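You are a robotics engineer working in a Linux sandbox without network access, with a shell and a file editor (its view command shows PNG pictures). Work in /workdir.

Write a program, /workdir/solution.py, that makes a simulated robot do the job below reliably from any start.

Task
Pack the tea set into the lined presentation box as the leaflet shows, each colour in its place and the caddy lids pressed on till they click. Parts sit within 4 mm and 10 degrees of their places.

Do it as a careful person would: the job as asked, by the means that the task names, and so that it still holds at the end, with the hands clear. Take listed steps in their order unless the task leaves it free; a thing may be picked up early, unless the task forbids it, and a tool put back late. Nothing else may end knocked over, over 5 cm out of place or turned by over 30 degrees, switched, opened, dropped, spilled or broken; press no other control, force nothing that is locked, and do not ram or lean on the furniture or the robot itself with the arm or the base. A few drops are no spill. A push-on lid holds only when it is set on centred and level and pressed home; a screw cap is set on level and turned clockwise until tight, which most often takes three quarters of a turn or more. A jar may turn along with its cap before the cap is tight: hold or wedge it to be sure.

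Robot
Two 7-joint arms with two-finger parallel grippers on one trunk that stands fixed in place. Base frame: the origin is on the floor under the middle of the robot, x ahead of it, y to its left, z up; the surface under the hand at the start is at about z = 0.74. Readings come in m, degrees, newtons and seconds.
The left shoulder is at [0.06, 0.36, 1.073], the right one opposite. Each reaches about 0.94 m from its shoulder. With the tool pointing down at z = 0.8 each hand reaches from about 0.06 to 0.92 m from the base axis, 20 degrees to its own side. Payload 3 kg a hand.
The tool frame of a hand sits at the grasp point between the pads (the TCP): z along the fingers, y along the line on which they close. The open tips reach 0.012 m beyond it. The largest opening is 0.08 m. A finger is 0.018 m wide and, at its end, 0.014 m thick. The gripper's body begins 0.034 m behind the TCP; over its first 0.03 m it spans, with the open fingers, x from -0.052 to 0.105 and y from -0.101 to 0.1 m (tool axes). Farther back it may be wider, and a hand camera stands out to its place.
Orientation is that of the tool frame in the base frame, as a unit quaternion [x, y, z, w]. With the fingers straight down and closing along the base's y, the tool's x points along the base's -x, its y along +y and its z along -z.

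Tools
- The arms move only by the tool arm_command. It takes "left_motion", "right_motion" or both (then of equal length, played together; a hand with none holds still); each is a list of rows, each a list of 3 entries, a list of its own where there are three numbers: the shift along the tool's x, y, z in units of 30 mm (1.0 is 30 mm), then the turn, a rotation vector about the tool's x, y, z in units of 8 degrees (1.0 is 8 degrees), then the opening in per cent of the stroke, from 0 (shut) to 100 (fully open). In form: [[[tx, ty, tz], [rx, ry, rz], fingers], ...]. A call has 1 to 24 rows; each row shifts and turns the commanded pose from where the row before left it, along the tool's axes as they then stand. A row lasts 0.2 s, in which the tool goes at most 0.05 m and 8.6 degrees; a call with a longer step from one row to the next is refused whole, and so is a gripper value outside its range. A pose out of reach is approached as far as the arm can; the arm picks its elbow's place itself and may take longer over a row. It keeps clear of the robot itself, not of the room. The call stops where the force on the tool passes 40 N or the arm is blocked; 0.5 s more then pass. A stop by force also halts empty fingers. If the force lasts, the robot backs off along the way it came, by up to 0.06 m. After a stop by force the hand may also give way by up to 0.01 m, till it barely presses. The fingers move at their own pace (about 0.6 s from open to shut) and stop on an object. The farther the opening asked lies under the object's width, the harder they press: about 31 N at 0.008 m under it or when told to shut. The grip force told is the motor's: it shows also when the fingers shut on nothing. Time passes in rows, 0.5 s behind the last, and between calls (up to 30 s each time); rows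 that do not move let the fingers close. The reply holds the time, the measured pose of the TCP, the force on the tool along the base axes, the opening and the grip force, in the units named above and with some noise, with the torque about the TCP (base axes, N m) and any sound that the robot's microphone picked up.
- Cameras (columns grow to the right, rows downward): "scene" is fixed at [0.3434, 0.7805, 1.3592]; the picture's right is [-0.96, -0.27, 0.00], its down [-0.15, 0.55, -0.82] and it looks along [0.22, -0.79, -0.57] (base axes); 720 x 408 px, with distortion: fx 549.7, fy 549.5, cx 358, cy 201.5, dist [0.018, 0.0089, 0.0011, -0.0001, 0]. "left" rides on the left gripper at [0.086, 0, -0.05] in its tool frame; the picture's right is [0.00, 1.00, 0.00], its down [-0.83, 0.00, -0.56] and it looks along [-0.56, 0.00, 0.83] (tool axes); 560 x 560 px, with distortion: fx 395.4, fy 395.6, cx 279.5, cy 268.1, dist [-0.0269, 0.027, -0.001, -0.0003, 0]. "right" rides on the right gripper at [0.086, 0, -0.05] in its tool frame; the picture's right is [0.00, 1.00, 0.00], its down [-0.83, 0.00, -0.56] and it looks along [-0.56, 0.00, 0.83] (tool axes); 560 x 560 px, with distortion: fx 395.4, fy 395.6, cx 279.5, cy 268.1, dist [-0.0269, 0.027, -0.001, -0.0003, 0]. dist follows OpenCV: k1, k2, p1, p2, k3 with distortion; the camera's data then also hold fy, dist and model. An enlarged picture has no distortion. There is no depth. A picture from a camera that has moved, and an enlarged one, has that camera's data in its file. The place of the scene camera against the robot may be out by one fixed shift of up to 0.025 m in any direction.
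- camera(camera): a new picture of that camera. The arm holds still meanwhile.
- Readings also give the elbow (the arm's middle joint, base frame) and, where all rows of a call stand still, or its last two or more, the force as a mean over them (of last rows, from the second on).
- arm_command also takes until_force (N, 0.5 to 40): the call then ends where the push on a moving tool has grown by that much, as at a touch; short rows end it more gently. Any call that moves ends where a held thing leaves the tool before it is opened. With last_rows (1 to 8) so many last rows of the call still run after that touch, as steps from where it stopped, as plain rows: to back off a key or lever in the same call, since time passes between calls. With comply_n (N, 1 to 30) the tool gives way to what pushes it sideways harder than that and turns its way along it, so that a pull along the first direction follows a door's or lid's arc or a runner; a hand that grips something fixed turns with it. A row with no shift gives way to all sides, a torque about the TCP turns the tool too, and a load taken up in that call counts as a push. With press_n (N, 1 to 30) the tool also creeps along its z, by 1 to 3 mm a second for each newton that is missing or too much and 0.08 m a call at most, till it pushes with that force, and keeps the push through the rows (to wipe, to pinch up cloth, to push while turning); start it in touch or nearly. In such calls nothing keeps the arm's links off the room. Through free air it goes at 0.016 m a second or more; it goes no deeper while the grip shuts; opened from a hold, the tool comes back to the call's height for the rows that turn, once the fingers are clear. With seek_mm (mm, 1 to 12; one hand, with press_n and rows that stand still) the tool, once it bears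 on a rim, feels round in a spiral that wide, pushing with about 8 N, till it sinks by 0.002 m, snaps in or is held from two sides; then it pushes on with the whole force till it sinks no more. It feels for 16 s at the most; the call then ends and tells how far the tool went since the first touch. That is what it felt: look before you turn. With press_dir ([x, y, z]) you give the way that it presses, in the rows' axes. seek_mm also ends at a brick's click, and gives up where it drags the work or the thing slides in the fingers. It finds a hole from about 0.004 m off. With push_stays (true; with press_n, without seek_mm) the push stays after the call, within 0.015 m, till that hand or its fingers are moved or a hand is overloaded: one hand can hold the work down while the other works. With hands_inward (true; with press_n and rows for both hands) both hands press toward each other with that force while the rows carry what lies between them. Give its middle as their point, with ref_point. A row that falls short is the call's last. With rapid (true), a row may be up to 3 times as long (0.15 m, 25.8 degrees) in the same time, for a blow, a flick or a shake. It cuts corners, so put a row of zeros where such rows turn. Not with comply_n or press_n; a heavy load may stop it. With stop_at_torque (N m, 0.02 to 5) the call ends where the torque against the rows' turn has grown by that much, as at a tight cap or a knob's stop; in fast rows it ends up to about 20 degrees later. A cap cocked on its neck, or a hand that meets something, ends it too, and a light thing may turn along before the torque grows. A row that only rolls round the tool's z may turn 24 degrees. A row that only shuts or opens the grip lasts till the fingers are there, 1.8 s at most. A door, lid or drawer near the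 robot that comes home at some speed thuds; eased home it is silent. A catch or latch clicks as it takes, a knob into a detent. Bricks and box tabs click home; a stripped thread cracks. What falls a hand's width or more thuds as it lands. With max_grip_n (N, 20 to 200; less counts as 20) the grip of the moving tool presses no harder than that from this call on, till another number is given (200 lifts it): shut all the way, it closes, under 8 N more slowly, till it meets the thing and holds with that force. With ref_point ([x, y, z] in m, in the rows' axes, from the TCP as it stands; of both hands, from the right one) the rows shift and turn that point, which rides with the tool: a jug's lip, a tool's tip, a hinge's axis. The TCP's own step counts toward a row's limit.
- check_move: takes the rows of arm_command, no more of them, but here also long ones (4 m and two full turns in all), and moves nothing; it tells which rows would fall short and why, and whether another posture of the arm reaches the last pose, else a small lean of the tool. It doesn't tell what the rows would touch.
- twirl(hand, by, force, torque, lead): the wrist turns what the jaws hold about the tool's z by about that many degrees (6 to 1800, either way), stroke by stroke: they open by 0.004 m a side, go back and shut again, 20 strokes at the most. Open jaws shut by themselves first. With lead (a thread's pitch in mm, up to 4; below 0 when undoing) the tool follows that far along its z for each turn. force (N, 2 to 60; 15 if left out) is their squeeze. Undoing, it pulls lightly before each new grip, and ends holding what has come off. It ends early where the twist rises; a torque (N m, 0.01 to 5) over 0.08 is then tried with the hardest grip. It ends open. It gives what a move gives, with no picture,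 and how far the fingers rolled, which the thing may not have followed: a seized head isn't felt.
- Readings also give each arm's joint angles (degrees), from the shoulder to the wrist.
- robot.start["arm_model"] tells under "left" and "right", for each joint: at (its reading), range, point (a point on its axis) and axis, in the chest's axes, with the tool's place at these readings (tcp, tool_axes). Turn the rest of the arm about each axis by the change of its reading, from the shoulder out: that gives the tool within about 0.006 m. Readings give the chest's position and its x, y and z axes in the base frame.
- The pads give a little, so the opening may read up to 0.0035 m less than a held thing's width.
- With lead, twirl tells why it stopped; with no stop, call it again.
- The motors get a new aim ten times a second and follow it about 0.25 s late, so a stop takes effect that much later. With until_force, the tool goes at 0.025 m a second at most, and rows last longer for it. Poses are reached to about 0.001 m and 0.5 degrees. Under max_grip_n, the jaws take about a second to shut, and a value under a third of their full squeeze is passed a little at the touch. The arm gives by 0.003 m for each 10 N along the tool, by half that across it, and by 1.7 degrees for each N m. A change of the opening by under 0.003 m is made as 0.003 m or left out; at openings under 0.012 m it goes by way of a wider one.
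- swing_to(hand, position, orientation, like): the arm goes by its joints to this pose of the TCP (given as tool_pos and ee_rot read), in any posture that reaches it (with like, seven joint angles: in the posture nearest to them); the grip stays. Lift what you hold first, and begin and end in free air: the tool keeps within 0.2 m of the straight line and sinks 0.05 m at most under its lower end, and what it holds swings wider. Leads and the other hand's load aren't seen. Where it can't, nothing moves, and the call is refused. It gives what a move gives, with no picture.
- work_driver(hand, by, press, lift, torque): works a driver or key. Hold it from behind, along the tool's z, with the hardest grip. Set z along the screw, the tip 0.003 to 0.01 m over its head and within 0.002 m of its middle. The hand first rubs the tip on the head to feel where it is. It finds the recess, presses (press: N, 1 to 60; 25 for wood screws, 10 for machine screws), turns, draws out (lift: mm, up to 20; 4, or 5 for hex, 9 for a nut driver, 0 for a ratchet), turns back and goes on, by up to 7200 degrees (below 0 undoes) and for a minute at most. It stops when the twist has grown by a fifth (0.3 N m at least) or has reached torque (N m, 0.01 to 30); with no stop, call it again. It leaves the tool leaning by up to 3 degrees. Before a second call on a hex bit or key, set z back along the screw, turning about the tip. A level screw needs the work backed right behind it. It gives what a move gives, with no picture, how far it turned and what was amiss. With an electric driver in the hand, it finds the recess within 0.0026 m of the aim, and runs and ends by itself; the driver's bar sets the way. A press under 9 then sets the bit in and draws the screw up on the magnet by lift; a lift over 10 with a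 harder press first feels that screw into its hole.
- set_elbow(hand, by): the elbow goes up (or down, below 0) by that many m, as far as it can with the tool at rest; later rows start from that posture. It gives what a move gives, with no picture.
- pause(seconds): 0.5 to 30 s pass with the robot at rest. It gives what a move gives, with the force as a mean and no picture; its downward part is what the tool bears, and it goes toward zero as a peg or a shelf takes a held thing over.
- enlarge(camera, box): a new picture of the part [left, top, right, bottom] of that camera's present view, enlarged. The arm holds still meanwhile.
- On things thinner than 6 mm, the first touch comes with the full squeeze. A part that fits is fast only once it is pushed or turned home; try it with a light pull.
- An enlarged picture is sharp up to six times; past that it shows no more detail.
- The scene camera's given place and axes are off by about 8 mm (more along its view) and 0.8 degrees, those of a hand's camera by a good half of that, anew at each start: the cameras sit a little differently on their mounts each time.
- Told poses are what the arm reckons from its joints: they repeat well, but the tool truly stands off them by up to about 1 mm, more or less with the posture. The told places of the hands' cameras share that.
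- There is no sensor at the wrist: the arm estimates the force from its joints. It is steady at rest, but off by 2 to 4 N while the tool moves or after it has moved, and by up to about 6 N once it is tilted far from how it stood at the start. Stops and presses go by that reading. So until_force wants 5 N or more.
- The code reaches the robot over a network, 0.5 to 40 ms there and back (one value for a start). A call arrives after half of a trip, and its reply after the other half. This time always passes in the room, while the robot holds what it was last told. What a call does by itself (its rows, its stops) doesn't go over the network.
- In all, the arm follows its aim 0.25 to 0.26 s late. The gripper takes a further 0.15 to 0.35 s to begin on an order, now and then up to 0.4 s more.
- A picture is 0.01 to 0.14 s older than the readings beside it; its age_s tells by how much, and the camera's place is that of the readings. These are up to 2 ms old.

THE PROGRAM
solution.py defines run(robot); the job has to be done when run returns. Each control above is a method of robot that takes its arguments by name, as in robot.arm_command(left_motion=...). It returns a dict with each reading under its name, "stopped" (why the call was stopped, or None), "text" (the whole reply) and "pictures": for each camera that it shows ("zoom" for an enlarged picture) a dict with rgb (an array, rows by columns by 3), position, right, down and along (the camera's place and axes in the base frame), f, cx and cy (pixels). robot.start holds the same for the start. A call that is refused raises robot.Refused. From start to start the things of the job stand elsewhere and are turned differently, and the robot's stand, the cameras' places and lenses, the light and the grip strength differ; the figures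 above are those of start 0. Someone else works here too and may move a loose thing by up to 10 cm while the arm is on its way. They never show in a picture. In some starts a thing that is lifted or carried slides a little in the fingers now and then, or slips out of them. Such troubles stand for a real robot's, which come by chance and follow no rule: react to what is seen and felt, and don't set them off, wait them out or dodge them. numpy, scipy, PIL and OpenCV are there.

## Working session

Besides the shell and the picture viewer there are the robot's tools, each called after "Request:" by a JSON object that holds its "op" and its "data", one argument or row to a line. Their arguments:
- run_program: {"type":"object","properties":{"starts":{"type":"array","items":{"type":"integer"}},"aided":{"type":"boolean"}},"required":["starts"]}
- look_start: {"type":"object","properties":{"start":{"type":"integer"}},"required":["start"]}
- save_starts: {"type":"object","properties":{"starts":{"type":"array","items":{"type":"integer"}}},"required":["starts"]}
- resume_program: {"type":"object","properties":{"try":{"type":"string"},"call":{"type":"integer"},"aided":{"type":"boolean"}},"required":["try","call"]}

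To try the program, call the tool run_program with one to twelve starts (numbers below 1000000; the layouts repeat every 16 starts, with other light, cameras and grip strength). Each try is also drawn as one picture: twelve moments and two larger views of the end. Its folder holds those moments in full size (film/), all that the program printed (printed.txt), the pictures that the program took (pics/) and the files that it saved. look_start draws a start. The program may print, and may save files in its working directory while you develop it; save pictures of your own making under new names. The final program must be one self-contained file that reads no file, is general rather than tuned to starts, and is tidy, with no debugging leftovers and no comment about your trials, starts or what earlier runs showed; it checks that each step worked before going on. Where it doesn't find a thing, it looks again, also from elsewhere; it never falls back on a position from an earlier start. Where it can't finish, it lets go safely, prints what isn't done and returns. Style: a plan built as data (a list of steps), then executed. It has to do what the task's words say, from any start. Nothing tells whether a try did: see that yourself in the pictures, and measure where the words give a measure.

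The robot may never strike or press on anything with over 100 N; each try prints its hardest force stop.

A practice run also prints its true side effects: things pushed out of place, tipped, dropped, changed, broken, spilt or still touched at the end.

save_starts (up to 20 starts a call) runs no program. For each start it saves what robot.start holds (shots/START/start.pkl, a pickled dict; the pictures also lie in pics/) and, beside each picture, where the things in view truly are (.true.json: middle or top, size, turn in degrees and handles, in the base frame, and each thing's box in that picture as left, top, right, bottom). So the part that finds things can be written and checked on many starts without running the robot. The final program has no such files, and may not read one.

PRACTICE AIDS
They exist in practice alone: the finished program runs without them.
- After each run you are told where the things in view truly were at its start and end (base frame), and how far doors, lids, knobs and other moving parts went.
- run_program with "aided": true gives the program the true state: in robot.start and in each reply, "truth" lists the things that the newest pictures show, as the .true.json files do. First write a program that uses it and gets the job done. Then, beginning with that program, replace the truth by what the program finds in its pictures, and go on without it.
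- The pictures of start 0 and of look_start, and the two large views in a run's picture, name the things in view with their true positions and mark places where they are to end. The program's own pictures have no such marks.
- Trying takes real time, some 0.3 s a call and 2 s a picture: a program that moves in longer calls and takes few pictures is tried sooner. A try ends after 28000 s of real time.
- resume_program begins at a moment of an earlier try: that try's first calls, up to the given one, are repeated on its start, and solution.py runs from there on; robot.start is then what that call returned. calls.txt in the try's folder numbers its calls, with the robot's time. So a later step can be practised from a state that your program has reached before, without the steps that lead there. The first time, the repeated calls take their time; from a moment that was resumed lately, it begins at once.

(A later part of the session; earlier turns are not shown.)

```bash
cd /workdir && cat src/50_planner.py src/60_hand.py
```

```text
# ---------------------------------------------------------------------------
# Choosing the next move
# ---------------------------------------------------------------------------

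# A pick is a way to take a part up; if it isn't direct, the part is set down on the table to be taken anew.
# The hand comes to it from above, or else from the given way.
Pick = namedtuple("Pick", "price step hand grasps tool hold opening way direct", defaults=(UP, False))
# A put is a way to set the held part down at a pose; it is let go `drop` above that.
Put = namedtuple("Put", "price pose opening drop")

REGRIP_PRICE, HAND_OVER_PRICE, RAKE_PRICE = 3.0, 5.0, 20.0
HOVER = 70 * MM         # a part is looked at from this far off its grasp
GIVING_PLAY = 7 * MM
MEETING = (0.55, 0.0, TABLE_HEIGHT + 0.23)      # where the hands pass a part


def cheapest(options):
    return min((option for option in options if option and np.isfinite(option.price)),
               key=lambda option: option.price, default=None)


def raking(tools):
    """The shift by which a hand that is laid far over draws a thing toward itself."""
    return frame(np.eye(3), -0.06 * unit(tools[..., :3, 2] * [1, 1, 0]))


class Planner:
    def __init__(self, scene, hands):
        self.scene, self.hands = scene, hands
        self.failed = []        # tool poses at which a part could not be taken

    def other(self, hand):
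        return self.hands[1 - self.hands.index(hand)]

    def room(self, part=None, packed=(), without=()):
        """The room round a part as it is now, or as it will be once some steps are done."""
        poses = {thing: thing.pose for thing in self.scene.known(but=part) if thing not in without}
        for step in packed:
            if self.scene[step.part] is not part:
                poses[self.scene[step.part]] = self.scene.seat(step, poses)
        return Room(self.scene, poses)

    def seats(self, step, turns):
        """The poses at which a step's part may be let go, and how far above its seat they are."""
        drops = np.repeat(sorted({0, step.slack * MM}), len(turns))
        return self.scene.seat(step) @ level(0, 0, 0, np.resize(turns, len(drops))), drops

    def rate_picks(self, part, hand, grasps, room):
        tools = part.pose @ grasps.tools
        price, opening = room.rate(hand.arm, tools, grasps)
        live = np.isfinite(price)
        if grasps.rough and live.any():
            swept = np.minimum(gaps(room.points, (tools @ grasps.holds)[live], [bounds(part.shape.skin)], MM),
                               gaps(room.points, tools[live], finger_boxes(grasps.width + grasps.plays[-1] / 2), MM))
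            price[live] += np.interp(swept / MM, [-6, 0], [8, 0], left=np.inf)
        if part.fallen and live.any():
            price += (180 - lean_of(tools)) / 25
            price[live] += sum(room.rate(hand.arm, backed(tools[live], back), grasps)[0] for back in (0.03, HOVER)) / 5
        for tool in self.failed:
            price += 4 * alike(tools, tool, 0.02, 25)
        return price + grasps.prices + hand.effort(tools), opening

    def rate_seat(self, step, hand, grasps, room):
        """The price of packing the part with each of these grasps."""
        turns = self.scene[step.part].kind.turns
        poses, drops = self.seats(step, turns or (0,))
        prices = np.min([room.rate(hand.arm, raised(pose, drop) @ grasps.tools, grasps, True)[0] + 0.7 * (drop > 0)
                         for pose, drop in zip(poses, drops)], 0)
        return prices if turns else np.full(len(prices), prices.min())

    def search(self, step, room, onward, limit=np.inf):
        """The cheapest pick below a limit, where onward(hand, grasps, prices) adds the price of what follows."""
        part, best = self.scene[step.part], None
        for grasps, hand in itertools.product(part.kind.clasps() if part.fallen else part.kind.grasps, self.hands):
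            if grasps.prices.min() >= limit:
                break
            price, opening = self.rate_picks(part, hand, grasps, room)
            if price.min() < limit:
                price = price + onward(hand, grasps, price)
            k = price.argmin()
            if price[k] < limit:
                limit, tool = price[k], part.pose @ grasps.tools[k]
                best = Pick(limit, step, hand, grasps, tool, grasps.holds[k], opening[k],
                            -tool[:3, 2] if part.fallen else UP)
        return best

    def any_pick(self, step, room):
        return self.search(step, room, lambda *_: 0)

    def direct(self, step):
        part = self.scene[step.part]
        room = self.room(part)
        pick = None if part.fallen else self.search(step, room, lambda hand, grasps, _: (
            np.inf if grasps.rough else self.rate_seat(step, hand, grasps, room)))
        return pick and pick._replace(direct=True)

    def ideal(self, step):
        """The hand and grasp that will pack a step's part best; the tool is given in the part's frame."""
        part = self.scene[step.part]
        room, best = self.room(part, [other for other in PLAN if other.stage < step.stage]), None
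        for grasps, hand in itertools.product(part.kind.grasps, self.hands):
            if not grasps.rough and not (best and grasps.prices.min() >= best.price):
                price = grasps.prices + self.rate_seat(step, hand, grasps, room)
                k = price.argmin()
                best = cheapest([best, Pick(price[k], step, hand, grasps, grasps.tools[k], grasps.holds[k], None)])
        return best

    def relay(self, step, limit=np.inf):
        """The best way to bring a part to where it is easier to take, and to set it upright if it has fallen."""
        part, ideal = self.scene[step.part], self.ideal(step)
        extra = REGRIP_PRICE + (ideal.price if ideal else 0)

        def onward(hand, grasps, prices):
            put = (self.righting if part.fallen else self.rest)(step, hand, grasps, grasps.holds[prices.argmin()], ideal)
            return np.where(np.arange(len(prices)) == prices.argmin(), put.price if put else np.inf, np.inf)

        pick = self.search(step, self.room(part), onward, limit - extra)
        return pick and pick._replace(price=pick.price + extra)

    def seat(self, step, hand, grasps, hold):
        """The best way to pack the part that the hand holds; `hold` is the part's pose in the tool's frame."""
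        part = self.scene[step.part]
        poses, drops = self.seats(step, part.kind.turns or ALL_ROUND)
        if part.kind.turns is None:
            poses = poses @ level(0, 0, 0, wrap(yaw_of(hand.tool @ hold) - yaw_of(poses[0])))
        tools = raised(poses, drops) @ inverse(hold)
        price, opening = self.room(part).rate(hand.arm, tools, grasps, True)
        return cheapest(map(Put, price + 0.7 * (drops > 0) + hand.effort(tools, stay=2.5), poses, opening, drops))

    def push(self, step):
        """The best way to press a lid that sits on its caddy."""
        lid, options = self.scene[step.part], []
        room = self.room(lid)
        for pushes, hand in itertools.product(LID_PUSHES, self.hands):
            price = self.rate_picks(lid, hand, pushes, room)[0]
            options.append(Pick(price.min(), step, hand, pushes, lid.pose @ pushes.tools[price.argmin()], None, 0))
        return cheapest(options)

    def rake(self, step):
        """The best way to draw the scoop nearer, with the tips of the shut fingers in its channel."""
        scoop, options = self.scene[step.part], []
        room = self.room(scoop)
        for rakes, hand in itertools.product(SCOOP_RAKES, self.hands) if scoop.kind is SCOOP else ():
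            tools = scoop.pose @ rakes.tools
            price = RAKE_PRICE + self.rate_picks(scoop, hand, rakes, room)[0]
            price += room.rate(hand.arm, raking(tools) @ tools, rakes)[0]
            for k in np.flatnonzero(np.isfinite(price)):
                if gaps(room.points, (raking(tools[k]) @ scoop.pose)[None], [bounds(scoop.shape.skin)], 0.02) > 0.01:
                    options.append(Pick(price[k], step, hand, rakes, tools[k], None, 0))
        return cheapest(options)

    def free_spots(self, part, room, hands):
        """Open places on the table, well apart, each with its price."""
        chart = Chart((0.36, -0.36), (0.82, 0.36), 0.015)
        spots = chart.places(*np.indices(chart.shape)).reshape(-1, 2)
        free = cKDTree(np.vstack([room.points[:, :2], self.scene.taken])).query(spots)[0] - part.shape.span
        price = np.interp(free, [0.015, 0.04, 0.08], [3, 0.8, 0], left=np.inf)
        price += np.linalg.norm(spots - part.place[:2], axis=1)
        for hand in hands:
            price += np.interp(np.linalg.norm(spots - hand.arm.shoulder[:2], axis=1), [0.35, 0.48, 0.72, 0.8],
                               [1, 0, 0, 1], right=np.inf)
        while np.isfinite(price.min()):
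            spot = spots[price.argmin()]
            yield spot, price.min()
            price[np.linalg.norm(spots - spot, axis=1) < 0.07] = np.inf

    def rest(self, step, hand, grasps, hold, ideal):
        """The best way to stand the held part on the table, for its ideal grasp to take it. A coaster would topple."""
        part, best = self.scene[step.part], None
        if part.kind is COASTER:
            return None
        room = self.room(part)
        spots = self.free_spots(part, room, [hand, ideal.hand] if ideal else [hand])
        for spot, spot_price in itertools.islice(spots, 10):
            if best and spot_price >= best.price - 0.3:
                break
            poses = level(*spot, self.scene.table, ALL_ROUND)
            price, opening = room.rate(hand.arm, poses @ inverse(hold), grasps, True)
            if ideal:
                onward = room.rate(ideal.hand.arm, poses @ ideal.tool, ideal.grasps)[0]
                price += onward if part.kind.turns else onward.min()
            price += spot_price + np.abs(wrap(ALL_ROUND - yaw_of(part.pose))) / 600
            best = cheapest([best, *map(Put, price, poses, opening, itertools.repeat(0))])
        return best

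    def lay(self, step, hand, grasps, hold):
        """A way to be rid of a part that can't be stood up: back where it came from, or as it hangs on a free spot."""
        part, hanging = self.scene[step.part], frame(attitude([-45 * hand.arm.side, 0, 0]), np.zeros(3)) @ hold
        room, height = self.room(part), self.scene.table - apply(hanging, part.shape.hull)[:, 2].min()
        poses = np.array([part.pose] + [level(*spot, height) @ hanging
                                        for spot, _ in itertools.islice(self.free_spots(part, room, [hand]), 1)])
        back = np.isfinite(room.rate(hand.arm, poses[:1] @ inverse(hold), grasps, True)[0][0])
        return Put(0, poses[0 if back else -1], grasps.width + grasps.plays[-1], 0)

    def take_over(self, step, giver, grasps, hold):
        """The best way for the other hand to take the held part; its tool is given in the giver's frame."""
        part, taker, best = self.scene[step.part], self.other(giver), None
        room, own = self.room(part), np.vstack([HAND_BOXES, finger_boxes(grasps.width + GIVING_PLAY)])
        trail = [[0, 0, -0.1], [0, 0, 0]]       # stretches a box over the way on which its hand comes or leaves
        for takes in part.kind.grasps:
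            if takes.rough or best and takes.prices.min() + HAND_OVER_PRICE >= best.price:
                continue
            onward = self.rate_seat(step, taker, takes, room).clip(max=8) if part.kind is COASTER else 0
            for spin, play in itertools.product(part.kind.spins, takes.plays[:2]):
                tools, boxes = hold @ spin @ takes.tools, np.vstack([HAND_BOXES, finger_boxes(takes.width + play)])
                gap = np.minimum(box_gaps(own, tools, boxes + trail), box_gaps(own + trail, tools, boxes))
                price = HAND_OVER_PRICE + takes.prices + onward + crowding(gap - 2 * MM) + crowding(play / 2)
                for k in price.argsort():
                    if price[k] >= (best.price if best else np.inf):
                        break
                    total = price[k] + meeting(giver.arm, taker.arm, tools[k], MEETING)[0]
                    best = cheapest([best, Pick(total, step, taker, takes, tools[k], takes.holds[k], takes.width + play)])
        return best

    def righting(self, step, hand, grasps, hold, ideal):
        """The next move with a fallen part in the hand: a put that stands it up, or the pick of the other hand."""
        put = (self.seat(step, hand, grasps, hold) if self.scene[step.part].kind is COASTER
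               else self.rest(step, hand, grasps, hold, ideal))
        return put if put and put.price < HAND_OVER_PRICE else cheapest([put, self.take_over(step, hand, grasps, hold)])

    def tidy(self, steps, due):
        """A pick for one of these parts that has fallen, or stands in the box out of its place."""
        for step in steps:
            part = self.scene[step.part]
            if not part.lost and (part.fallen or self.scene.over_box(part.middle)):
                pick = step in due and self.direct(step)
                if pick := pick or (step in due or part.kind is not COASTER) and self.relay(step):
                    return pick
        return None

    def early(self, stage):
        """A pick that fetches a later part now, because the packed box would be in the way of the hand by then."""
        for step in PLAN:
            part = self.scene[step.part]
            if step.stage > stage and part.base is None and not part.lost:
                then = self.any_pick(step, self.room(part, [other for other in PLAN if other.stage <= step.stage]))
                if not then or then.price > 7:
                    now = self.any_pick(step, self.room(part))
                    pick = now and (not then or now.price < then.price - 2) and self.relay(step)
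                    if pick:
                        return pick
        return None

    def unblock(self, step):
        """A pick that takes away a loose part which is in the way of the hand."""
        part = self.scene[step.part]
        loose = {self.scene[other.part]: other for other in PLAN if other is not step
                 and not self.scene[other.part].lost and self.scene[other.part].base is None}
        pick = self.any_pick(step, self.room(part, without=loose))
        for thing, other in loose.items() if pick else ():
            if gaps(thing.skin(), pick.tool[None], [*HAND_BOXES, *finger_boxes(pick.opening)], 7 * MM) < 4 * MM:
                away = self.relay(other)
                if away:
                    return away
        return None

    def deal(self, steps):
        """Share parts that are all alike out among their steps, so that each gets a seat that suits its grasp."""
        picks = [[self.direct(step._replace(part=other.part)) for other in steps] for step in steps]
        prices = [[pick.price if pick else 99 for pick in row] for row in picks]
        poses = [self.scene[step.part].pose for step in steps]
        for step, k in zip(steps, linear_sum_assignment(prices)[1]):
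            self.scene[step.part].pose = poses[k]

    def choose(self, steps):
        """The pick that gets on best with these steps: the first that is easy, or else the least hard."""
        if len(coasters := [step for step in steps if self.scene[step.part].kind is COASTER]) > 1:
            self.deal(coasters)
        options = []
        for step in steps:
            pick = self.direct(step)
            if not pick or pick.price > REGRIP_PRICE + 1:
                pick = self.relay(step, pick.price if pick else np.inf) or pick
            if pick and pick.price < 7:
                return pick
            options += [pick, self.rake(step)]
        return cheapest(options) or next(filter(None, map(self.unblock, steps)), None)


# ---------------------------------------------------------------------------
# A hand: its moves, its grip and its camera
# ---------------------------------------------------------------------------

FULL_OPENING = WIDEST * MM
CAMERA_PLACE, CAMERA_SQUINT = np.array([86, 0, -50]) * MM, 34.2
TOUCH_N = 7

# grasps: the family of grasps that holds the part;  hold: the part's pose in the tool's frame
Load = namedtuple("Load", "step part grasps hold")


def grips(grasps, width):
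    """Whether shut fingers that stand this wide hold their part."""
    return max(MM, grasps.width - 5 * MM) < width < grasps.width + (12 if grasps.rough else 4) * MM


class Hand:
    def __init__(self, robot, name):
        self.robot, self.name, self.eye, self.load = robot, name, Eye(), None
        self.arm = Arm(np.add(robot.start["chest position"], robot.start["arm_model"][name]["point"][0]))
        self.home = pose_of(np.array([0.38, 0.47 * self.arm.side, 1.08, 0, 0, 0]))
        self.opening, self.heard, self.meets = FULL_OPENING, "", False
        self.read(robot.start)

    def read(self, reply):
        self.tool = frame(Rotation.from_quat(reply[self.name + "_ee_rot"]).as_matrix(), reply[self.name + "_tool_pos"])
        self.width, self.elbow = reply[self.name + "_grip_width"], np.array(reply[self.name + "_elbow"])
        self.heard += reply.get("heard") or ""

    def near(self, tool, distance, angle):
        return alike(self.tool, tool, distance, angle)

    def effort(self, tools, stay=0.4):
        """A small price for going to each pose, so that of equal choices the nearest one wins."""
        change = self.arm.stance(tools) - self.arm.stance(self.tool)
        way, turn = np.linalg.norm(change[..., :2], axis=-1), np.linalg.norm(change[..., 3:], axis=-1)
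        return way + turn / 500 + stay * ((way > 0.01) | (turn > 4))

    def holding(self):
        return grips(self.load.grasps, self.width)

    def clicked(self):
        return "snap" in self.heard or "click" in self.heard

    def boxes(self):
        """The fingers and their load, in the tool's frame."""
        if not self.load:
            return finger_boxes(max(self.width, self.opening))
        return np.vstack([finger_boxes(self.width), [bounds(apply(self.load.hold, self.load.part.shape.skin))]])

    def raise_elbow(self):
        """Bring the elbow back up if it has swung out to one side."""
        wrist, elbow = self.arm.posture(self.tool)[0], self.elbow - self.arm.shoulder
        side = unit(np.cross(UP, wrist))
        if abs(elbow @ side) > 0.5 * elbow @ np.cross(unit(wrist), side):
            with contextlib.suppress(self.robot.Refused):
                self.read(self.robot.set_elbow(hand=self.name, by=0.3))

    def play(self, poses, **options):
        """Go through these poses, a row each, while they are in reach. Tells whether the arm was stopped on the way."""
        steps = inverse(np.vstack([[self.tool], poses[:-1]])) @ poses
        turns = np.degrees(Rotation.from_matrix(steps[:, :3, :3]).as_rotvec())
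        fingers = 0.0 if self.load else float(min(100, 100 * self.opening / FULL_OPENING))
        rows = [[(step[:3, 3] / 0.03).tolist(), (turn / 8).tolist(), fingers] for step, turn in zip(steps, turns)]
        for first in range(0, len(rows), 24):
            try:
                reply = self.robot.arm_command(**{self.name + "_motion": rows[first:first + 24]}, **options)
            except self.robot.Refused as refusal:
                raise Trouble(f"a move was refused: {refusal}") from refusal
            self.read(reply)
            if self.load and not self.holding():
                raise Trouble(f"the {self.load.part.name} slipped out of the fingers")
            if reply["stopped"] or not self.near(poses[:first + 24][-1], 12 * MM, 5):
                break
        return bool(reply["stopped"])

    def follow(self, stances, stride=0.045):
        """Go through free air by way of these stances, with a short rest at each, and make sure of the arrival."""
        goal = pose_of(stances[-1])
        for _ in range(3):
            way = [self.arm.stance(self.tool)]
            for stance in stances:
                if np.abs((stance - way[-1]) / [MM, MM, MM, 1, 1, 1]).max() > 1:
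                    way += [*between(way[-1], stance, stride, 7.2), stance]
            if self.play(pose_of(np.array(way[1:] + way[-1:]))):
                raise Trouble("the hand met something on its way")
            if self.near(goal, 3 * MM, 1.5):
                return
            if not self.near(goal, 0.05, 20):
                break
            stances = stances[-1:]
        raise Trouble("the hand did not get to where it was sent")

    def lift(self, height, stride=0.012):
        self.follow([self.arm.stance(raised(self.tool, height))], stride)

    def slide(self, poses, stride, force=TOUCH_N):
        """Go gently through these poses till something is felt. Tells whether something was."""
        stances = self.arm.stance(np.array([self.tool, *poses]))
        way = np.vstack([between(a, b, stride, 2) for a, b in zip(stances, stances[1:])])
        return self.play(pose_of(way), until_force=force)

    def lower(self, tool, stride, force=TOUCH_N, way=UP):
        """Get right above a pose, or off it another way, and go to it. Tells whether something was felt."""
        return self.slide([raised(tool, max(0, (self.tool - tool)[:3, 3] @ way - MM), way), tool], stride, force)

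    def close_on(self, pick):
        """Go the last of the way to a grasp and shut the fingers. Tells whether they hold the part."""
        felt = (self.lower(raised(pick.tool, 26 * MM, pick.way), 5 * MM, way=pick.way)
                or self.lower(pick.tool, 3 * MM, way=pick.way))
        if felt and (self.tool - pick.tool)[:3, 3] @ pick.way > 2 * MM:
            return False
        self.grip(0)
        if grips(pick.grasps, self.width):
            return True
        self.grip(pick.opening)
        return False

    def wing(self, tool):
        """The stance on the hand's own side, with the fingers down, from which it swings in to meet the other."""
        x, _, z, yaw = self.arm.stance(tool)[:4]
        return np.array([x, 0.26 * self.arm.side, z + 0.03, yaw, 0, 0])

    def draw_back(self):
        """Leave the meeting with the other hand."""
        if self.meets:
            self.follow([self.arm.stance(backed(self.tool, HOVER))], 0.015)
            self.follow([self.wing(self.tool)])
            self.meets = False

    def drag(self, tool):
        """Go to a pose nearby while bearing down lightly."""
        start = self.arm.stance(self.tool)
        way = np.vstack([3 * [start], between(start, self.arm.stance(tool), 3.2 * MM, 2)])
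        self.play(pose_of(way), press_n=5, press_dir=(-self.tool[2, :3]).tolist())

    def grip(self, opening):
        self.opening = opening
        self.play(self.tool[None])

    def look(self):
        """A picture, taken once the arm has come to rest."""
        picture = self.robot.camera(camera=self.name)["pictures"][self.name]
        return View(picture, self.eye, self.tool, self.width)

    def viewpoint(self, target, distance, yaw, elevation):
        """The tool pose from which the camera looks down at a target; the yaw counts toward the arm's own side."""
        rotation = attitude([yaw * self.arm.side, 90 - elevation - CAMERA_SQUINT, 0])
        along = turn_matrix([0, -CAMERA_SQUINT, 0])[:, 2]
        return frame(rotation, target - rotation @ (CAMERA_PLACE + distance * along))
```

```bash
cd /workdir && cat src/30_scene.py src/35_strays.py
```

```text
# ---------------------------------------------------------------------------
# The scene: where everything is
# ---------------------------------------------------------------------------

TABLE_HEIGHT = 0.74
WORK_AREA = (0.28, -0.56), (1.02, 0.50)
SIDE_TABLE = (0.2, -0.11, -0.28)
RACK_FLOOR = 5 * MM
RISE = [0, 0, 2 * MM, 0, 0, 0]
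TILTED = 7


class Trouble(Exception):
    """Something did not go as expected; the job looks again and goes on from what it finds."""


class Thing:
    def __init__(self, name, sort, colour=None):
        self.name, self.kind, self.shape, self.colour = name, sort, sort.shape, colour
        self.pose = None        # where it was last seen
        self.lost = True        # it is not there any more, or has not been seen yet
        self.held = False
        self.base = None        # the thing in or on which it sits, once it is packed
        self.clicked = False

    @property
    def place(self):
        return self.pose[:3, 3]

    @property
    def middle(self):
        return apply(self.pose, self.shape.height / 2 * UP)

    @property
    def fallen(self):
        return lean_of(self.pose) > TILTED

    def skin(self):
        return apply(self.pose, self.shape.skin)


def colour_error(found, expected):
    """About 1 where a colour is too far off to be the expected one."""
    error = np.linalg.norm((found - expected) / [0.6, 0.2 + 0.25 * abs(expected[1]), 0.17])
    return error if np.isfinite(error) else 9.0


def best_turn(sort, pose, views, lead=0.0):
    """The pose turned about its own axis so that the part's marks show best, if that is better by the lead."""
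    if not sort.marks or not views:
        return pose
    turns = np.arange(0, 360, 3 if isinstance(sort.shape, Round) else 180)
    poses, answer = pose @ level(0, 0, 0, turns), np.zeros(len(turns))
    shares = np.array([1 / np.linalg.norm(view.origin - pose[:3, 3]) for view in views])
    for (points, weights), (view, share) in itertools.product(sort.marks, zip(views, shares / shares.sum())):
        pixels = view.project(points @ poses[:, :3, :3].transpose(0, 2, 1) + pose[:3, 3])
        values, shown = (view.sample(pixels) / view.eye.wood @ weights).mean(1), view.shows(pixels).all(1)
        if shown.any():
            answer += share * shown * (values - np.median(values[shown]))
    if len(turns) > 2:
        answer = gaussian_filter1d(answer, 1.5, mode="wrap") - gaussian_filter1d(answer, 10, mode="wrap")
    return poses[answer.argmax()] if answer.max() > answer[0] + lead else pose


class Scene:
    def __init__(self):
        self.table = TABLE_HEIGHT
        self.parts = {name: Thing(name, *look) for name, look in PARTS.items()}
        self.box, self.leaflet, self.rack = Thing("box", BOX), Thing("leaflet", LEAFLET), Thing("rack", RACK)
        self.clutter = np.zeros((0, 3))     # the rough outline of whatever else stands about
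        self.taken = np.zeros((0, 2))       # places that are not bare table

    def __getitem__(self, name):
        return self.box if name == "box" else self.parts[name]

    def known(self, but=None):
        things = [self.box, self.leaflet, self.rack, *self.parts.values()]
        return [thing for thing in things if not (thing.lost or thing.held or thing is but)]

    def obstacles(self, but=None):
        return np.vstack([thing.skin() for thing in self.known(but)])

    def over_box(self, points, margin=0.0):
        return (np.abs(apply(inverse(self.box.pose), points)[..., :2]) < BOX.shape.half + margin).all(-1)

    def seat(self, step, poses=None):
        """Where a step's part belongs, with its base where it is or at one of the given poses."""
        x, y, z, turn = step.seat
        base = self[step.base].pose if poses is None else poses[self[step.base]]
        return level(*apply(base, np.array([x, y, z]) * MM), yaw_of(self.box.pose) + turn)

    def move(self, thing, pose):
        """Note a thing's new pose; what sits in it goes along."""
        for rider in self.parts.values():
            if rider.base is thing:
                self.move(rider, pose @ inverse(thing.pose) @ rider.pose)
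        thing.pose, thing.lost = pose, False

    # -- measuring a thing whose place is roughly known

    def vessel(self, thing, pose):
        """The part on which a thing at this pose sits, if there is one."""
        return next((other for other in self.known(but=thing) if other.colour and overlap(other, pose[:3, 3])
                     and other.place[2] < pose[2, 3] - other.shape.height / 2), None)

    def floor(self, thing, pose):
        """The height below which the outline of a thing at this pose is hidden by what it sits in."""
        if vessel := self.vessel(thing, pose):
            return vessel.place[2] + vessel.shape.height - 2 * MM
        if thing is not self.box and self.over_box(pose[:3, 3]):
            return self.table + Case.LINING + MM
        racked = thing.kind is COASTER and lean_of(pose) < TILTED and pose[2, 3] > self.table + RACK_FLOOR / 2
        return self.table + RACK.shape.height if racked else 0.0

    def clear_view(self, view, thing, pose):
        """The view without what stands in front of a thing at this pose."""
        view, vessel = view.copy(), self.vessel(thing, pose)
        distance = np.linalg.norm((pose[:3, 3] - view.origin)[:2])
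        for other in self.known(but=thing):
            if other is self.box:
                hides = not self.over_box(pose[:3, 3]) and self.over_box(np.linspace(pose[:3, 3], view.origin)).any()
            elif other in (self.leaflet, self.rack, vessel):
                hides = False
            else:
                hides = (thing is self.box or overlap(other, pose[:3, 3])
                         or np.linalg.norm((other.place - view.origin)[:2]) < distance)
            if hides:
                skin = other.skin()
                view.blank(skin[skin[:, 2] >= self.floor(other, other.pose) - 2 * MM])
        return view

    def measure(self, thing, views, freedom, pose=None):
        """Fit a thing near a pose, or turned round there if its marks say so. Another part's colour scores nothing."""
        pose = thing.pose if pose is None else pose
        views = [self.clear_view(view, thing, pose) for view in views if view.covers(pose, thing.shape.span)]
        match = fit(thing.shape, pose, views, freedom, floor=self.floor(thing, pose))
        lead, margin = (0.1, -0.04) if thing.kind is PITCHER or thing.kind is POT_LID else (0, 0.02)
        turned = best_turn(thing.kind, match.pose, views, lead)
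        if abs(wrap(yaw_of(turned) - yaw_of(match.pose))) > 5:
            other = fit(thing.shape, turned, views, freedom, floor=self.floor(thing, pose))
            match = other if other.score > match.score + margin else match
        return match._replace(score=0.0) if match.seen and self.mistaken(thing, match.pose, views) else match

    def mistaken(self, thing, pose, views):
        """Whether the views show another part's colour at this pose."""
        if not thing.colour:
            return False
        found = tint(views, apply(pose, thing.kind.paint))
        errors = [colour_error(found, other.colour) for other in self.parts.values() if other.kind is thing.kind]
        return colour_error(found, thing.colour) > 1.3 and min(errors) < 0.6

    def remeasure(self, thing, views):
        """Measure a loose part again. Tells whether it was there."""
        if thing.fallen:
            match = fit(thing.shape, thing.pose, views, on_table(3 * MM, 5), thing.middle, self.floor(thing, thing.pose))
        else:
            match = self.measure(thing, views, standing(thing.kind, 4 * MM))
        thing.lost = match.score < 0.5 or match.seen < 0.25
        if not thing.lost:
            self.move(thing, match.pose)
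        return not thing.lost

    def measure_box(self, views):
        """Measure the box again, ever farther from where it was. Tells whether it may still be there."""
        pose = raised(self.box.pose, self.table - self.box.place[2])
        for shift in np.array([2, 6, 14]) * MM:
            match = self.measure(self.box, views, on_table(shift, 250 * shift) + [RISE], pose)
            if match.score > 0.8:
                break
        if match.score > 0.8 and match.seen > 0.08:
            self.move(self.box, match.pose)
        return match.score > 0.8 or match.seen < 0.08

    def measure_held(self, thing, view, hold):
        """A held part's pose in the tool's frame, or None. It may have slid down between the pads, and swung."""
        pose, pivot, across = view.tool @ hold, view.tool[:3, 3], view.tool[:3, 1]
        ahead = unit(np.cross(across, UP))
        slips = np.array([np.r_[MM * ahead, 0, 0, 0], np.r_[MM * np.cross(across, ahead), 0, 0, 0],
                          np.r_[0, 0, 0, np.radians(across)]])
        spin = [np.r_[0, 0, 0, pose[:3, 2]] * (0.06 if isinstance(thing.shape, Round) else 0.02)]
        freedom = [*2.2 * slips, np.r_[1.2 * MM * across, 0, 0, 0]] + (spin if thing.kind.turns else [])

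        def best_of(starts):
            matches = [fit(thing.shape, twisted(pose, np.dot(start, slips), pivot), [view], freedom, pivot)
                       for start in itertools.product(*starts)]
            return max(matches, key=lambda match: match.score)

        best = best_of([[0], [0], [0]])
        for doubt, margin, starts in ((0.93, 0.06, [[0], range(3, 19, 3), [0]]),
                                      (0.72, 0.12, [(-4, 0, 4), range(0, 17, 4), range(-20, 21, 5)])):
            if best.score < doubt and (slid := best_of(starts)).score > best.score + margin:
                best = slid
        return inverse(view.tool) @ best.pose if best.score > 0.55 else None

    def sits_right(self, step, views):
        """Whether the views show a packed part at its seat; None if they leave that open."""
        part, seat = self[step.part], self.seat(step)
        start, freedom = level(*seat[:3, 3], yaw_of(part.pose)), standing(part.kind, 3 * MM)
        if part.kind is COASTER:    # the slot holds its foot, but lets it lean
            freedom = on_table(MM, 1) + [np.r_[0, 0, 0, np.radians(6) * start[:3, 1]]]
        match = self.measure(part, views, freedom, start)
        for height in np.array([3, 7, 11]) * MM if match.score < 0.9 else ():
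            higher = self.measure(part, views, freedom + [RISE], raised(start, height))
            if higher.score > match.score + 0.1 and higher.pose[2, 3] > seat[2, 3]:
                match = higher
        if match.seen < 0.2:
            return None
        if match.score < 0.45:
            return False
        self.move(part, match.pose)
        off = inverse(seat) @ match.pose
        middle = apply(off, part.shape.height / 2 * UP)
        turn = min((abs(wrap(yaw_of(off) - turn)) for turn in part.kind.turns or ()), default=0)
        play = (3.2 if step.base == "box" else 5) * MM      # a vessel has some play of its own
        if np.linalg.norm(middle[:2]) > play or off[2, 3] > 3 * MM or turn > (16 if part.kind is POT_LID else 8):
            return False
        return match.score > 0.62 or None

    def review(self, views):
        """Measure the box again, and those loose parts that the views should show."""
        if not self.measure_box(views):
            self.move(self.box, self.find_box(views).pose)
        for thing in self.known():
            if thing.colour and not thing.base and self.measure(thing, views, standing(thing.kind, MM)).seen > 0.7:
                self.remeasure(thing, views)

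    def settle(self, part, match, views):
        """Note where a lost part has turned up. If it seems to stand on a known level, or to lie on one, it does."""
        pose = right_way_up(match.pose[None], part.kind.spins, UP)[0]
        middle, lowest = apply(pose, part.shape.height / 2 * UP), apply(pose, part.shape.hull)[:, 2].min()
        if part.pose is None:       # it has been taken for clutter so far
            self.clutter = self.clutter[np.linalg.norm((self.clutter - middle)[:, :2], axis=1) > part.shape.span + 0.02]
        levels = (Case.FLOOR, Case.LINING) if self.over_box(middle) else (0, RACK_FLOOR)[:1 + (part.kind is COASTER)]
        ground = min(self.table + np.array(levels), key=lambda height: abs(height - lowest))
        if abs(lowest - ground) < 4 * MM:
            pose = raised(pose, max(0, ground - lowest))
            upright = self.measure(part, views, standing(part.kind, 2 * MM), level(*middle[:2], ground, yaw_of(pose)))
            if lean_of(pose) < 2 * TILTED and upright.score > match.score - 0.1:
                pose = upright.pose
        self.move(part, pose)

    # -- searching

    def find_box(self, views):
        chart = Chart(*WORK_AREA, 4 * MM)
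        field = edge_field(views, chart, self.table + Case.LINING)
        poses = propose(BOX.shape, field, chart, self.table, 3, np.arange(0, 360, 4))
        matches = [fit(BOX.shape, pose, views, on_table(8 * MM, 2)) for pose in poses]
        best = max(matches, key=lambda match: match.score * min(match.seen, 1), default=None)
        if not best or best.score < 0.2:
            raise Trouble("the box was not found")
        return best

    def find_leaflet(self, views):
        chart = Chart(*WORK_AREA, 4 * MM)
        poses = propose(LEAFLET.shape, edge_field(views, chart, self.table + 5 * MM), chart, self.table, 12,
                        np.arange(-40, 41, 2))
        freedom = [[8 * MM, 0, 0, 0, 0, 0], [0, 60 * MM, 0, 0, 0, 0], [0, 0, 0, 0, 0, 0.025]]
        matches = [fit(LEAFLET.shape, pose, views, freedom) for pose in poses]
        best = max(matches, key=lambda match: match.score * min(match.seen, 1), default=None)
        if best and best.score > 0.55:
            self.move(self.leaflet, fit(LEAFLET.shape, best.pose, views, on_table(12 * MM, 0.5)).pose)

    def sightings(self, sort, views, chart, fields, foot):
        """Matches of one kind of part standing at this height, each with its colour."""
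        top = round(foot + sort.shape.plan[0][0, 2], 3)
        if top not in fields:
            fields[top] = edge_field(views, chart, top)
        yaws = np.arange(0, 180, 4) if isinstance(sort.shape, Angular) else [0]
        for pose in propose(sort.shape, fields[top], chart, foot, 28 if sort is CUP else 14, yaws):
            in_box = self.over_box(pose[:3, 3])
            if in_box != (foot > self.table + RACK_FLOOR + MM):
                continue
            pose = best_turn(sort, pose, views)
            match = fit(sort.shape, pose, views, standing(sort, 2.5 * MM), floor=in_box * (self.table + Case.LINING))
            if match.score > (0.68 if in_box else 0.5) and match.seen > 0.45:
                yield match, tint(views, apply(match.pose, sort.paint))

    def search(self, things, views, area, in_box=False):
        """Share the best sightings out among lost parts: one spot each, the nearer to where it was, the better."""
        chart, fields, offers = Chart(*area, 1.5 * MM), {}, []
        for sort in {id(thing.kind): thing.kind for thing in things}.values():
            feet = (Case.FLOOR, Case.LINING) if in_box else (0, RACK_FLOOR) if sort is COASTER else (0,)
            for foot in feet:
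                for match, colour in self.sightings(sort, views, chart, fields, self.table + foot):
                    offers += [(thing, match, colour) for thing in things if thing.kind is sort]
        spots, best = [], {}
        for thing, match, colour in offers:
            place = match.pose[:3, 3]
            if colour_error(colour, thing.colour) > 1 or any(
                    overlap(other, place) for other in self.known() if other.colour):
                continue
            away = np.linalg.norm((place - (self.box if thing.pose is None else thing).place)[:2])
            worth = 1 + match.score - 0.3 * colour_error(colour, thing.colour) - 2 * away * (thing.kind is CUP)
            spot = next((k for k, other in enumerate(spots) if np.linalg.norm(other - place[:2]) < 14 * MM), len(spots))
            if spot == len(spots):
                spots.append(place[:2])
            key = things.index(thing), spot
            if worth > best.get(key, (0,))[0]:
                best[key] = worth, match.pose
        table = np.zeros((len(things), len(spots)))
        for key, (worth, _) in best.items():
            table[key] = worth
        return [(things[key[0]], best[key][1]) for key in zip(*linear_sum_assignment(-table)) if key in best]

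    def find_rack(self):
        """The rack lies under the coasters."""
        poses = [thing.pose for thing in self.known() if thing.kind is COASTER]
        if poses:
            self.move(self.rack, level(*np.mean(poses, 0)[:2, 3], self.table, yaw_of(poses[0])))

    def take_stock(self, views):
        """Calibrate each camera on the box, then find the leaflet, the parts and whatever else stands about."""
        groups = [[view for view in views if view.eye is eye] for eye in dict.fromkeys(view.eye for view in views)]
        poses = []
        for group in groups:
            match = calibrate(group, BOX.shape, self.find_box(group).pose, 0.01)
            if match.score < 0.7:
                raise Trouble("the box was not found")
            poses.append(match.pose)
        if abs(np.mean(poses, 0)[2, 3] - self.table) > 3 * MM:
            self.table = np.mean(poses, 0)[2, 3]
        for group, pose in zip(groups, poses):
            self.move(self.box, calibrate(group, BOX.shape, raised(pose, self.table - pose[2, 3]), 0).pose)
            self.learn_wood(group)
        self.find_leaflet(views)
        for part, pose in self.search(list(self.parts.values()), views, WORK_AREA):
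            self.move(part, pose)
        self.find_rack()
        self.carve(views)

    def learn_wood(self, views):
        """The table's colour in one camera's pictures."""
        grid = np.stack(np.meshgrid(np.arange(0.33, 0.85, 0.02), np.arange(-0.36, 0.38, 0.02), self.table), -1)
        grid = grid.reshape(-1, 3)[~self.over_box(grid.reshape(-1, 3), 0.03)]
        views[0].eye.wood = np.median(np.vstack([colours(view, grid) for view in views]), 0)

    def carve(self, views):
        """Outline whatever else stands about: the space through which no view sees a bare table top."""
        chart = Chart(np.array(WORK_AREA[0]) - 0.06, np.array(WORK_AREA[1]) + 0.04, 6 * MM)
        cells = chart.places(*np.indices(chart.shape))
        explained = cKDTree(self.obstacles()[:, :2]).query(cells, distance_upper_bound=0.02)[0] < 13 * MM
        heights, cross = self.table + np.arange(0, 0.2, 0.012), cv2.getStructuringElement(cv2.MORPH_CROSS, (3, 3))
        bare = np.array([np.any([bare_tops(view, chart, height) for view in views], 0) for height in heights])
        solid = np.any([cv2.morphologyEx(np.uint8(~explained & ~wood), cv2.MORPH_OPEN, cross) for wood in bare[:2, 0]], 0)
        self.taken = cells[solid]
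        solid &= ~verge(solid)
        footprint, layers = cv2.dilate(np.uint8(solid), cross) > 0, []
        for height, (wood, grey) in zip(heights, bare):
            borne = cv2.dilate(np.uint8(solid), cross, iterations=2) > 0
            solid = borne & footprint & ~wood & ~(grey & (cells[..., 1] > 0))
            wide = cv2.dilate(np.uint8(solid), cross)
            shell = cells[wide > cv2.erode(wide, cross)]
            layers.append(np.c_[shell, np.full(len(shell), height + 6 * MM)])
        self.clutter = np.vstack(layers)


def bare_tops(view, chart, height):
    """Where on a level plane a view sees through to the wooden table, and where to the grey one on its left."""
    flat, seen = view.flatten(chart, height)
    hue = np.log((flat + 8) / (view.eye.wood + 8)) @ OPPONENT
    glare = (flat[..., 0] > 235) & (flat[..., 2] < flat[..., 0] - 25) & (flat[..., 1] > 190)
    return (seen & (glare | (np.abs(hue) < [0.9, 0.07, 0.11]).all(2)),
            seen & (np.abs(hue - SIDE_TABLE) < [0.25, 0.05, 0.07]).all(2))


def verge(solid):
    """The strip of a chart just beyond the table's near and left edges, where nothing stands."""
    rows, columns = np.indices(solid.shape)
    near, left = np.argmax(solid.mean(1) < 0.6), solid.shape[1] - np.argmax(solid.mean(0)[::-1] < 0.6)
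    return (rows < near + 2) | ((columns >= left - 2) & (columns < left + 6))


def standing(sort, shift):
    """The freedom of a part that stands upright."""
    return on_table(shift, 15 if sort is TEAPOT else 5 if sort.turns else 0)


def overlap(thing, place):
    """Whether a sighting at this place is just the known thing."""
    return np.linalg.norm((thing.place - place)[:2]) < (12 if thing.kind is COASTER else 20) * MM


# ---------------------------------------------------------------------------
# Finding a part that has been moved or has fallen, however it lies
# ---------------------------------------------------------------------------

LINING_TINT = (-0.1, 0.04, 0.4)


def likeness(view, colour):
    """How much more each pixel looks like this colour than like the table or the lining, from 0 to 1."""
    hue = np.log((view.image + 8) / (view.eye.wood + 8)) @ OPPONENT
    own, wood, lining = (np.exp(-(((hue - other) / [0.8, 0.1 + 0.3 * abs(other[1]), 0.14]) ** 2).sum(2))
                         for other in (colour, (0, 0, 0), LINING_TINT))
    return np.float32(view.open * own / (own + 3 * (wood + lining) + 0.15))


class Lookout:
    """A blurred piece of a view, which tells for many places at once how well a shape would fit there."""
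    PIXEL, REACH, HALF = 2 * MM, 28, 80

    def __init__(self, view, places, colour):
        self.view, self.centre = view, view.project(places.mean(0))
        self.zoom = np.linalg.norm(view.origin - places.mean(0)) / view.lens[0, 0] / self.PIXEL
        field = edge_directions(view.image) * view.open
        warp = np.c_[self.zoom * np.eye(2), self.HALF - self.zoom * self.centre]
        layers = [cv2.warpAffine(cv2.GaussianBlur(np.float32(layer), (0, 0), 0.75 / self.zoom), warp,
                                 (2 * self.HALF + 1,) * 2) for layer in (field.real, field.imag, likeness(view, colour))]
        self.windows = np.lib.stride_tricks.sliding_window_view(np.array(layers), (2 * self.REACH + 1,) * 2, (1, 2))
        self.shifts = self.pixels(places, self.REACH)

    def pixels(self, points, limit):
        """Rows and columns of points, counted from `limit` short of the centre."""
        return ((self.view.project(points) - self.centre) * self.zoom + limit).round().clip(0, 2 * limit).astype(int).T[::-1]

    def answer(self, shape, pose, body):
        """The evidence of edges and colour for the shape, once it is shifted from the centre to each place."""
        points, tangents = (column[::2] for column in shape.outline(apply(inverse(pose), self.view.origin)))
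        points, tangents = apply(pose, points), tangents @ pose[:3, :3].T
        direction = ((unit(self.view.project(points + 1e-4 * tangents) - self.view.project(points))) @ [1j, 1]) ** 2
        rows, columns = self.pixels(points, self.HALF - self.REACH)
        edges = np.tensordot(np.float32([direction.real, direction.imag]), self.windows[:2, rows, columns], 2)
        rows, columns = self.pixels(apply(pose, body), self.HALF - self.REACH)
        return (0.2 * self.windows[2, rows, columns].mean(0) - edges / (len(points) + 40))[tuple(self.shifts)]


def tumbles(part, views, spot, ground):
    """Rough poses for a part near a spot: the likeliest few that are upright, on the side and upside down."""
    steps = np.arange(-30, 31, 2.4) * MM
    places = np.stack(np.meshgrid(steps + spot[0], steps + spot[1], np.arange(2, 76, 2.4) * MM + ground), -1).reshape(-1, 3)
    lookouts, centre = [Lookout(view, places, part.colour) for view in views], part.shape.height / 2 * UP
    chance = np.random.default_rng(0)
    body, middle = centre + 0.75 * (chance.choice(part.shape.skin, 24) - centre), places.mean(0)

    def placed(turn):
        answer = sum(lookout.answer(part.shape, frame(turn, middle - turn @ centre), body) for lookout in lookouts)
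        answer[places[:, 2] + ((part.shape.hull - centre) @ turn[2]).min() < ground - 4 * MM] = 0
        return answer.max(), frame(turn, places[answer.argmax()] - turn @ centre)

    def likeliest(found, count):
        kept = {}
        for _, pose in sorted(found, key=lambda pair: -pair[0]):
            like = kept.setdefault(lean_of(pose) // 60, [])
            if len(like) < count and not any(same_pose(part, pose, other) for other in like):
                like.append(pose)
        return sum(kept.values(), [])

    turns = Rotation.random(1200 if part.kind.turns else 250, random_state=0).as_matrix()
    found = likeliest(map(placed, turns), 6)
    found = [placed(turn @ pose[:3, :3]) for pose in found for turn in turn_matrix(chance.normal(size=(24, 3)) * 8)]
    return likeliest(found, 4)


def same_pose(part, pose, other):
    centre, cosines = part.shape.height / 2 * UP, (pose[:3, :3] * other[:3, :3]).sum(0)
    return (np.linalg.norm(apply(pose, centre) - apply(other, centre)) < 6 * MM and cosines[2] > 0.96
            and (cosines[0] > 0.9 or not part.kind.turns))


def patches(scene, part, views, area):
    """Spots that show the part's colour where no known thing does, the clearest and nearest first."""
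    chart, heights = Chart(*area, 4 * MM), scene.table + np.arange(10, 65, 12) * MM
    totals, counts = np.zeros((2, len(heights), *chart.shape))
    for view in map(View.copy, views):
        for other in scene.known(but=part):
            if other is scene.leaflet or other.colour == part.colour:
                view.blank(other.skin())
        view.image = likeness(view, part.colour)
        for total, count, height in zip(totals, counts, heights):
            flat, seen = (cv2.GaussianBlur(np.float32(layer), (0, 0), 3) for layer in view.flatten(chart, height))
            total += seen * np.sqrt(flat / (seen + 0.1))
            count += seen
    places, worth = chart.places(*np.indices(chart.shape)), (totals / (counts + 0.5)).max(0)
    worth[worth < 0.2] = -np.inf
    if part.pose is not None:
        worth -= np.linalg.norm(places - part.middle[:2], axis=2) + 0.3 * (cKDTree(scene.taken).query(places)[0] < 12 * MM)
    while np.isfinite(worth.max()):
        spot = places.reshape(-1, 2)[worth.argmax()]
        yield np.r_[spot, scene.table + 0.025]
        worth[np.linalg.norm(places - spot, axis=2) < 0.033] = -np.inf


def pin_down(scene, part, views, spot):
    """The pose near a spot at which the part explains most of the edges that no known thing does."""
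    views = sorted((view for view in views if view.covers(frame(np.eye(3), spot), 0) and view.shows(view.project(spot))),
                   key=lambda view: np.linalg.norm(view.origin - spot))[:4]
    if len(views) < 2:
        return Match(None)
    views, centre = [view.copy() for view in views], part.shape.height / 2 * UP
    for view, other in itertools.product(views, scene.known(but=part)):
        if other is not scene.rack and view.covers(other.pose, other.shape.span):
            view.strike(other.shape, other.pose, scene.floor(other, other.pose))
    matches = [Match(None)]
    for pose in tumbles(part, views, spot, scene.table + scene.over_box(spot, -0.03) * Case.FLOOR):
        for shift, turn in ((2.5 * MM, 7), (1.5 * MM, 4)):
            middle, axes = apply(pose, centre), pose[:3, :3].T[:3 if part.kind.turns else 2]
            freedom = [*shift * np.eye(3, 6), *np.c_[0 * axes, np.radians(turn) * axes]]
            match = fit(part.shape, pose, views, freedom, middle, scene.over_box(middle) * (scene.table + Case.LINING))
            pose = match.pose
        sunk = apply(pose, part.shape.hull)[:, 2].min() < scene.table + scene.over_box(middle, -0.01) * Case.FLOOR - 4 * MM
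        clutter = part.pose is not None and cKDTree(scene.taken).query(middle[:2])[0] < 6 * MM
        if not (sunk or clutter or match.seen < 0.9 or scene.mistaken(part, pose, views)):
            matches.append(match)
    return max(matches, key=merit)


def merit(match):
    return (match.score - 0.55) * match.count


def guesses(scene, part, views, area):
    """Spots at which the views seem to show a lost part: standing, or else lying anyhow."""
    centre, spots = part.shape.height / 2 * UP, patches(scene, part, views, area)
    for in_box in (False, True):
        yield from (apply(pose, centre) for _, pose in scene.search([part], views, area, in_box))
    for count in (3, 6, 8, 8):
        matches = sorted((pin_down(scene, part, views, spot) for spot in itertools.islice(spots, count)), key=merit)
        yield from (apply(match.pose, centre) for match in matches[:-3:-1] if match.score > 0.62)
```

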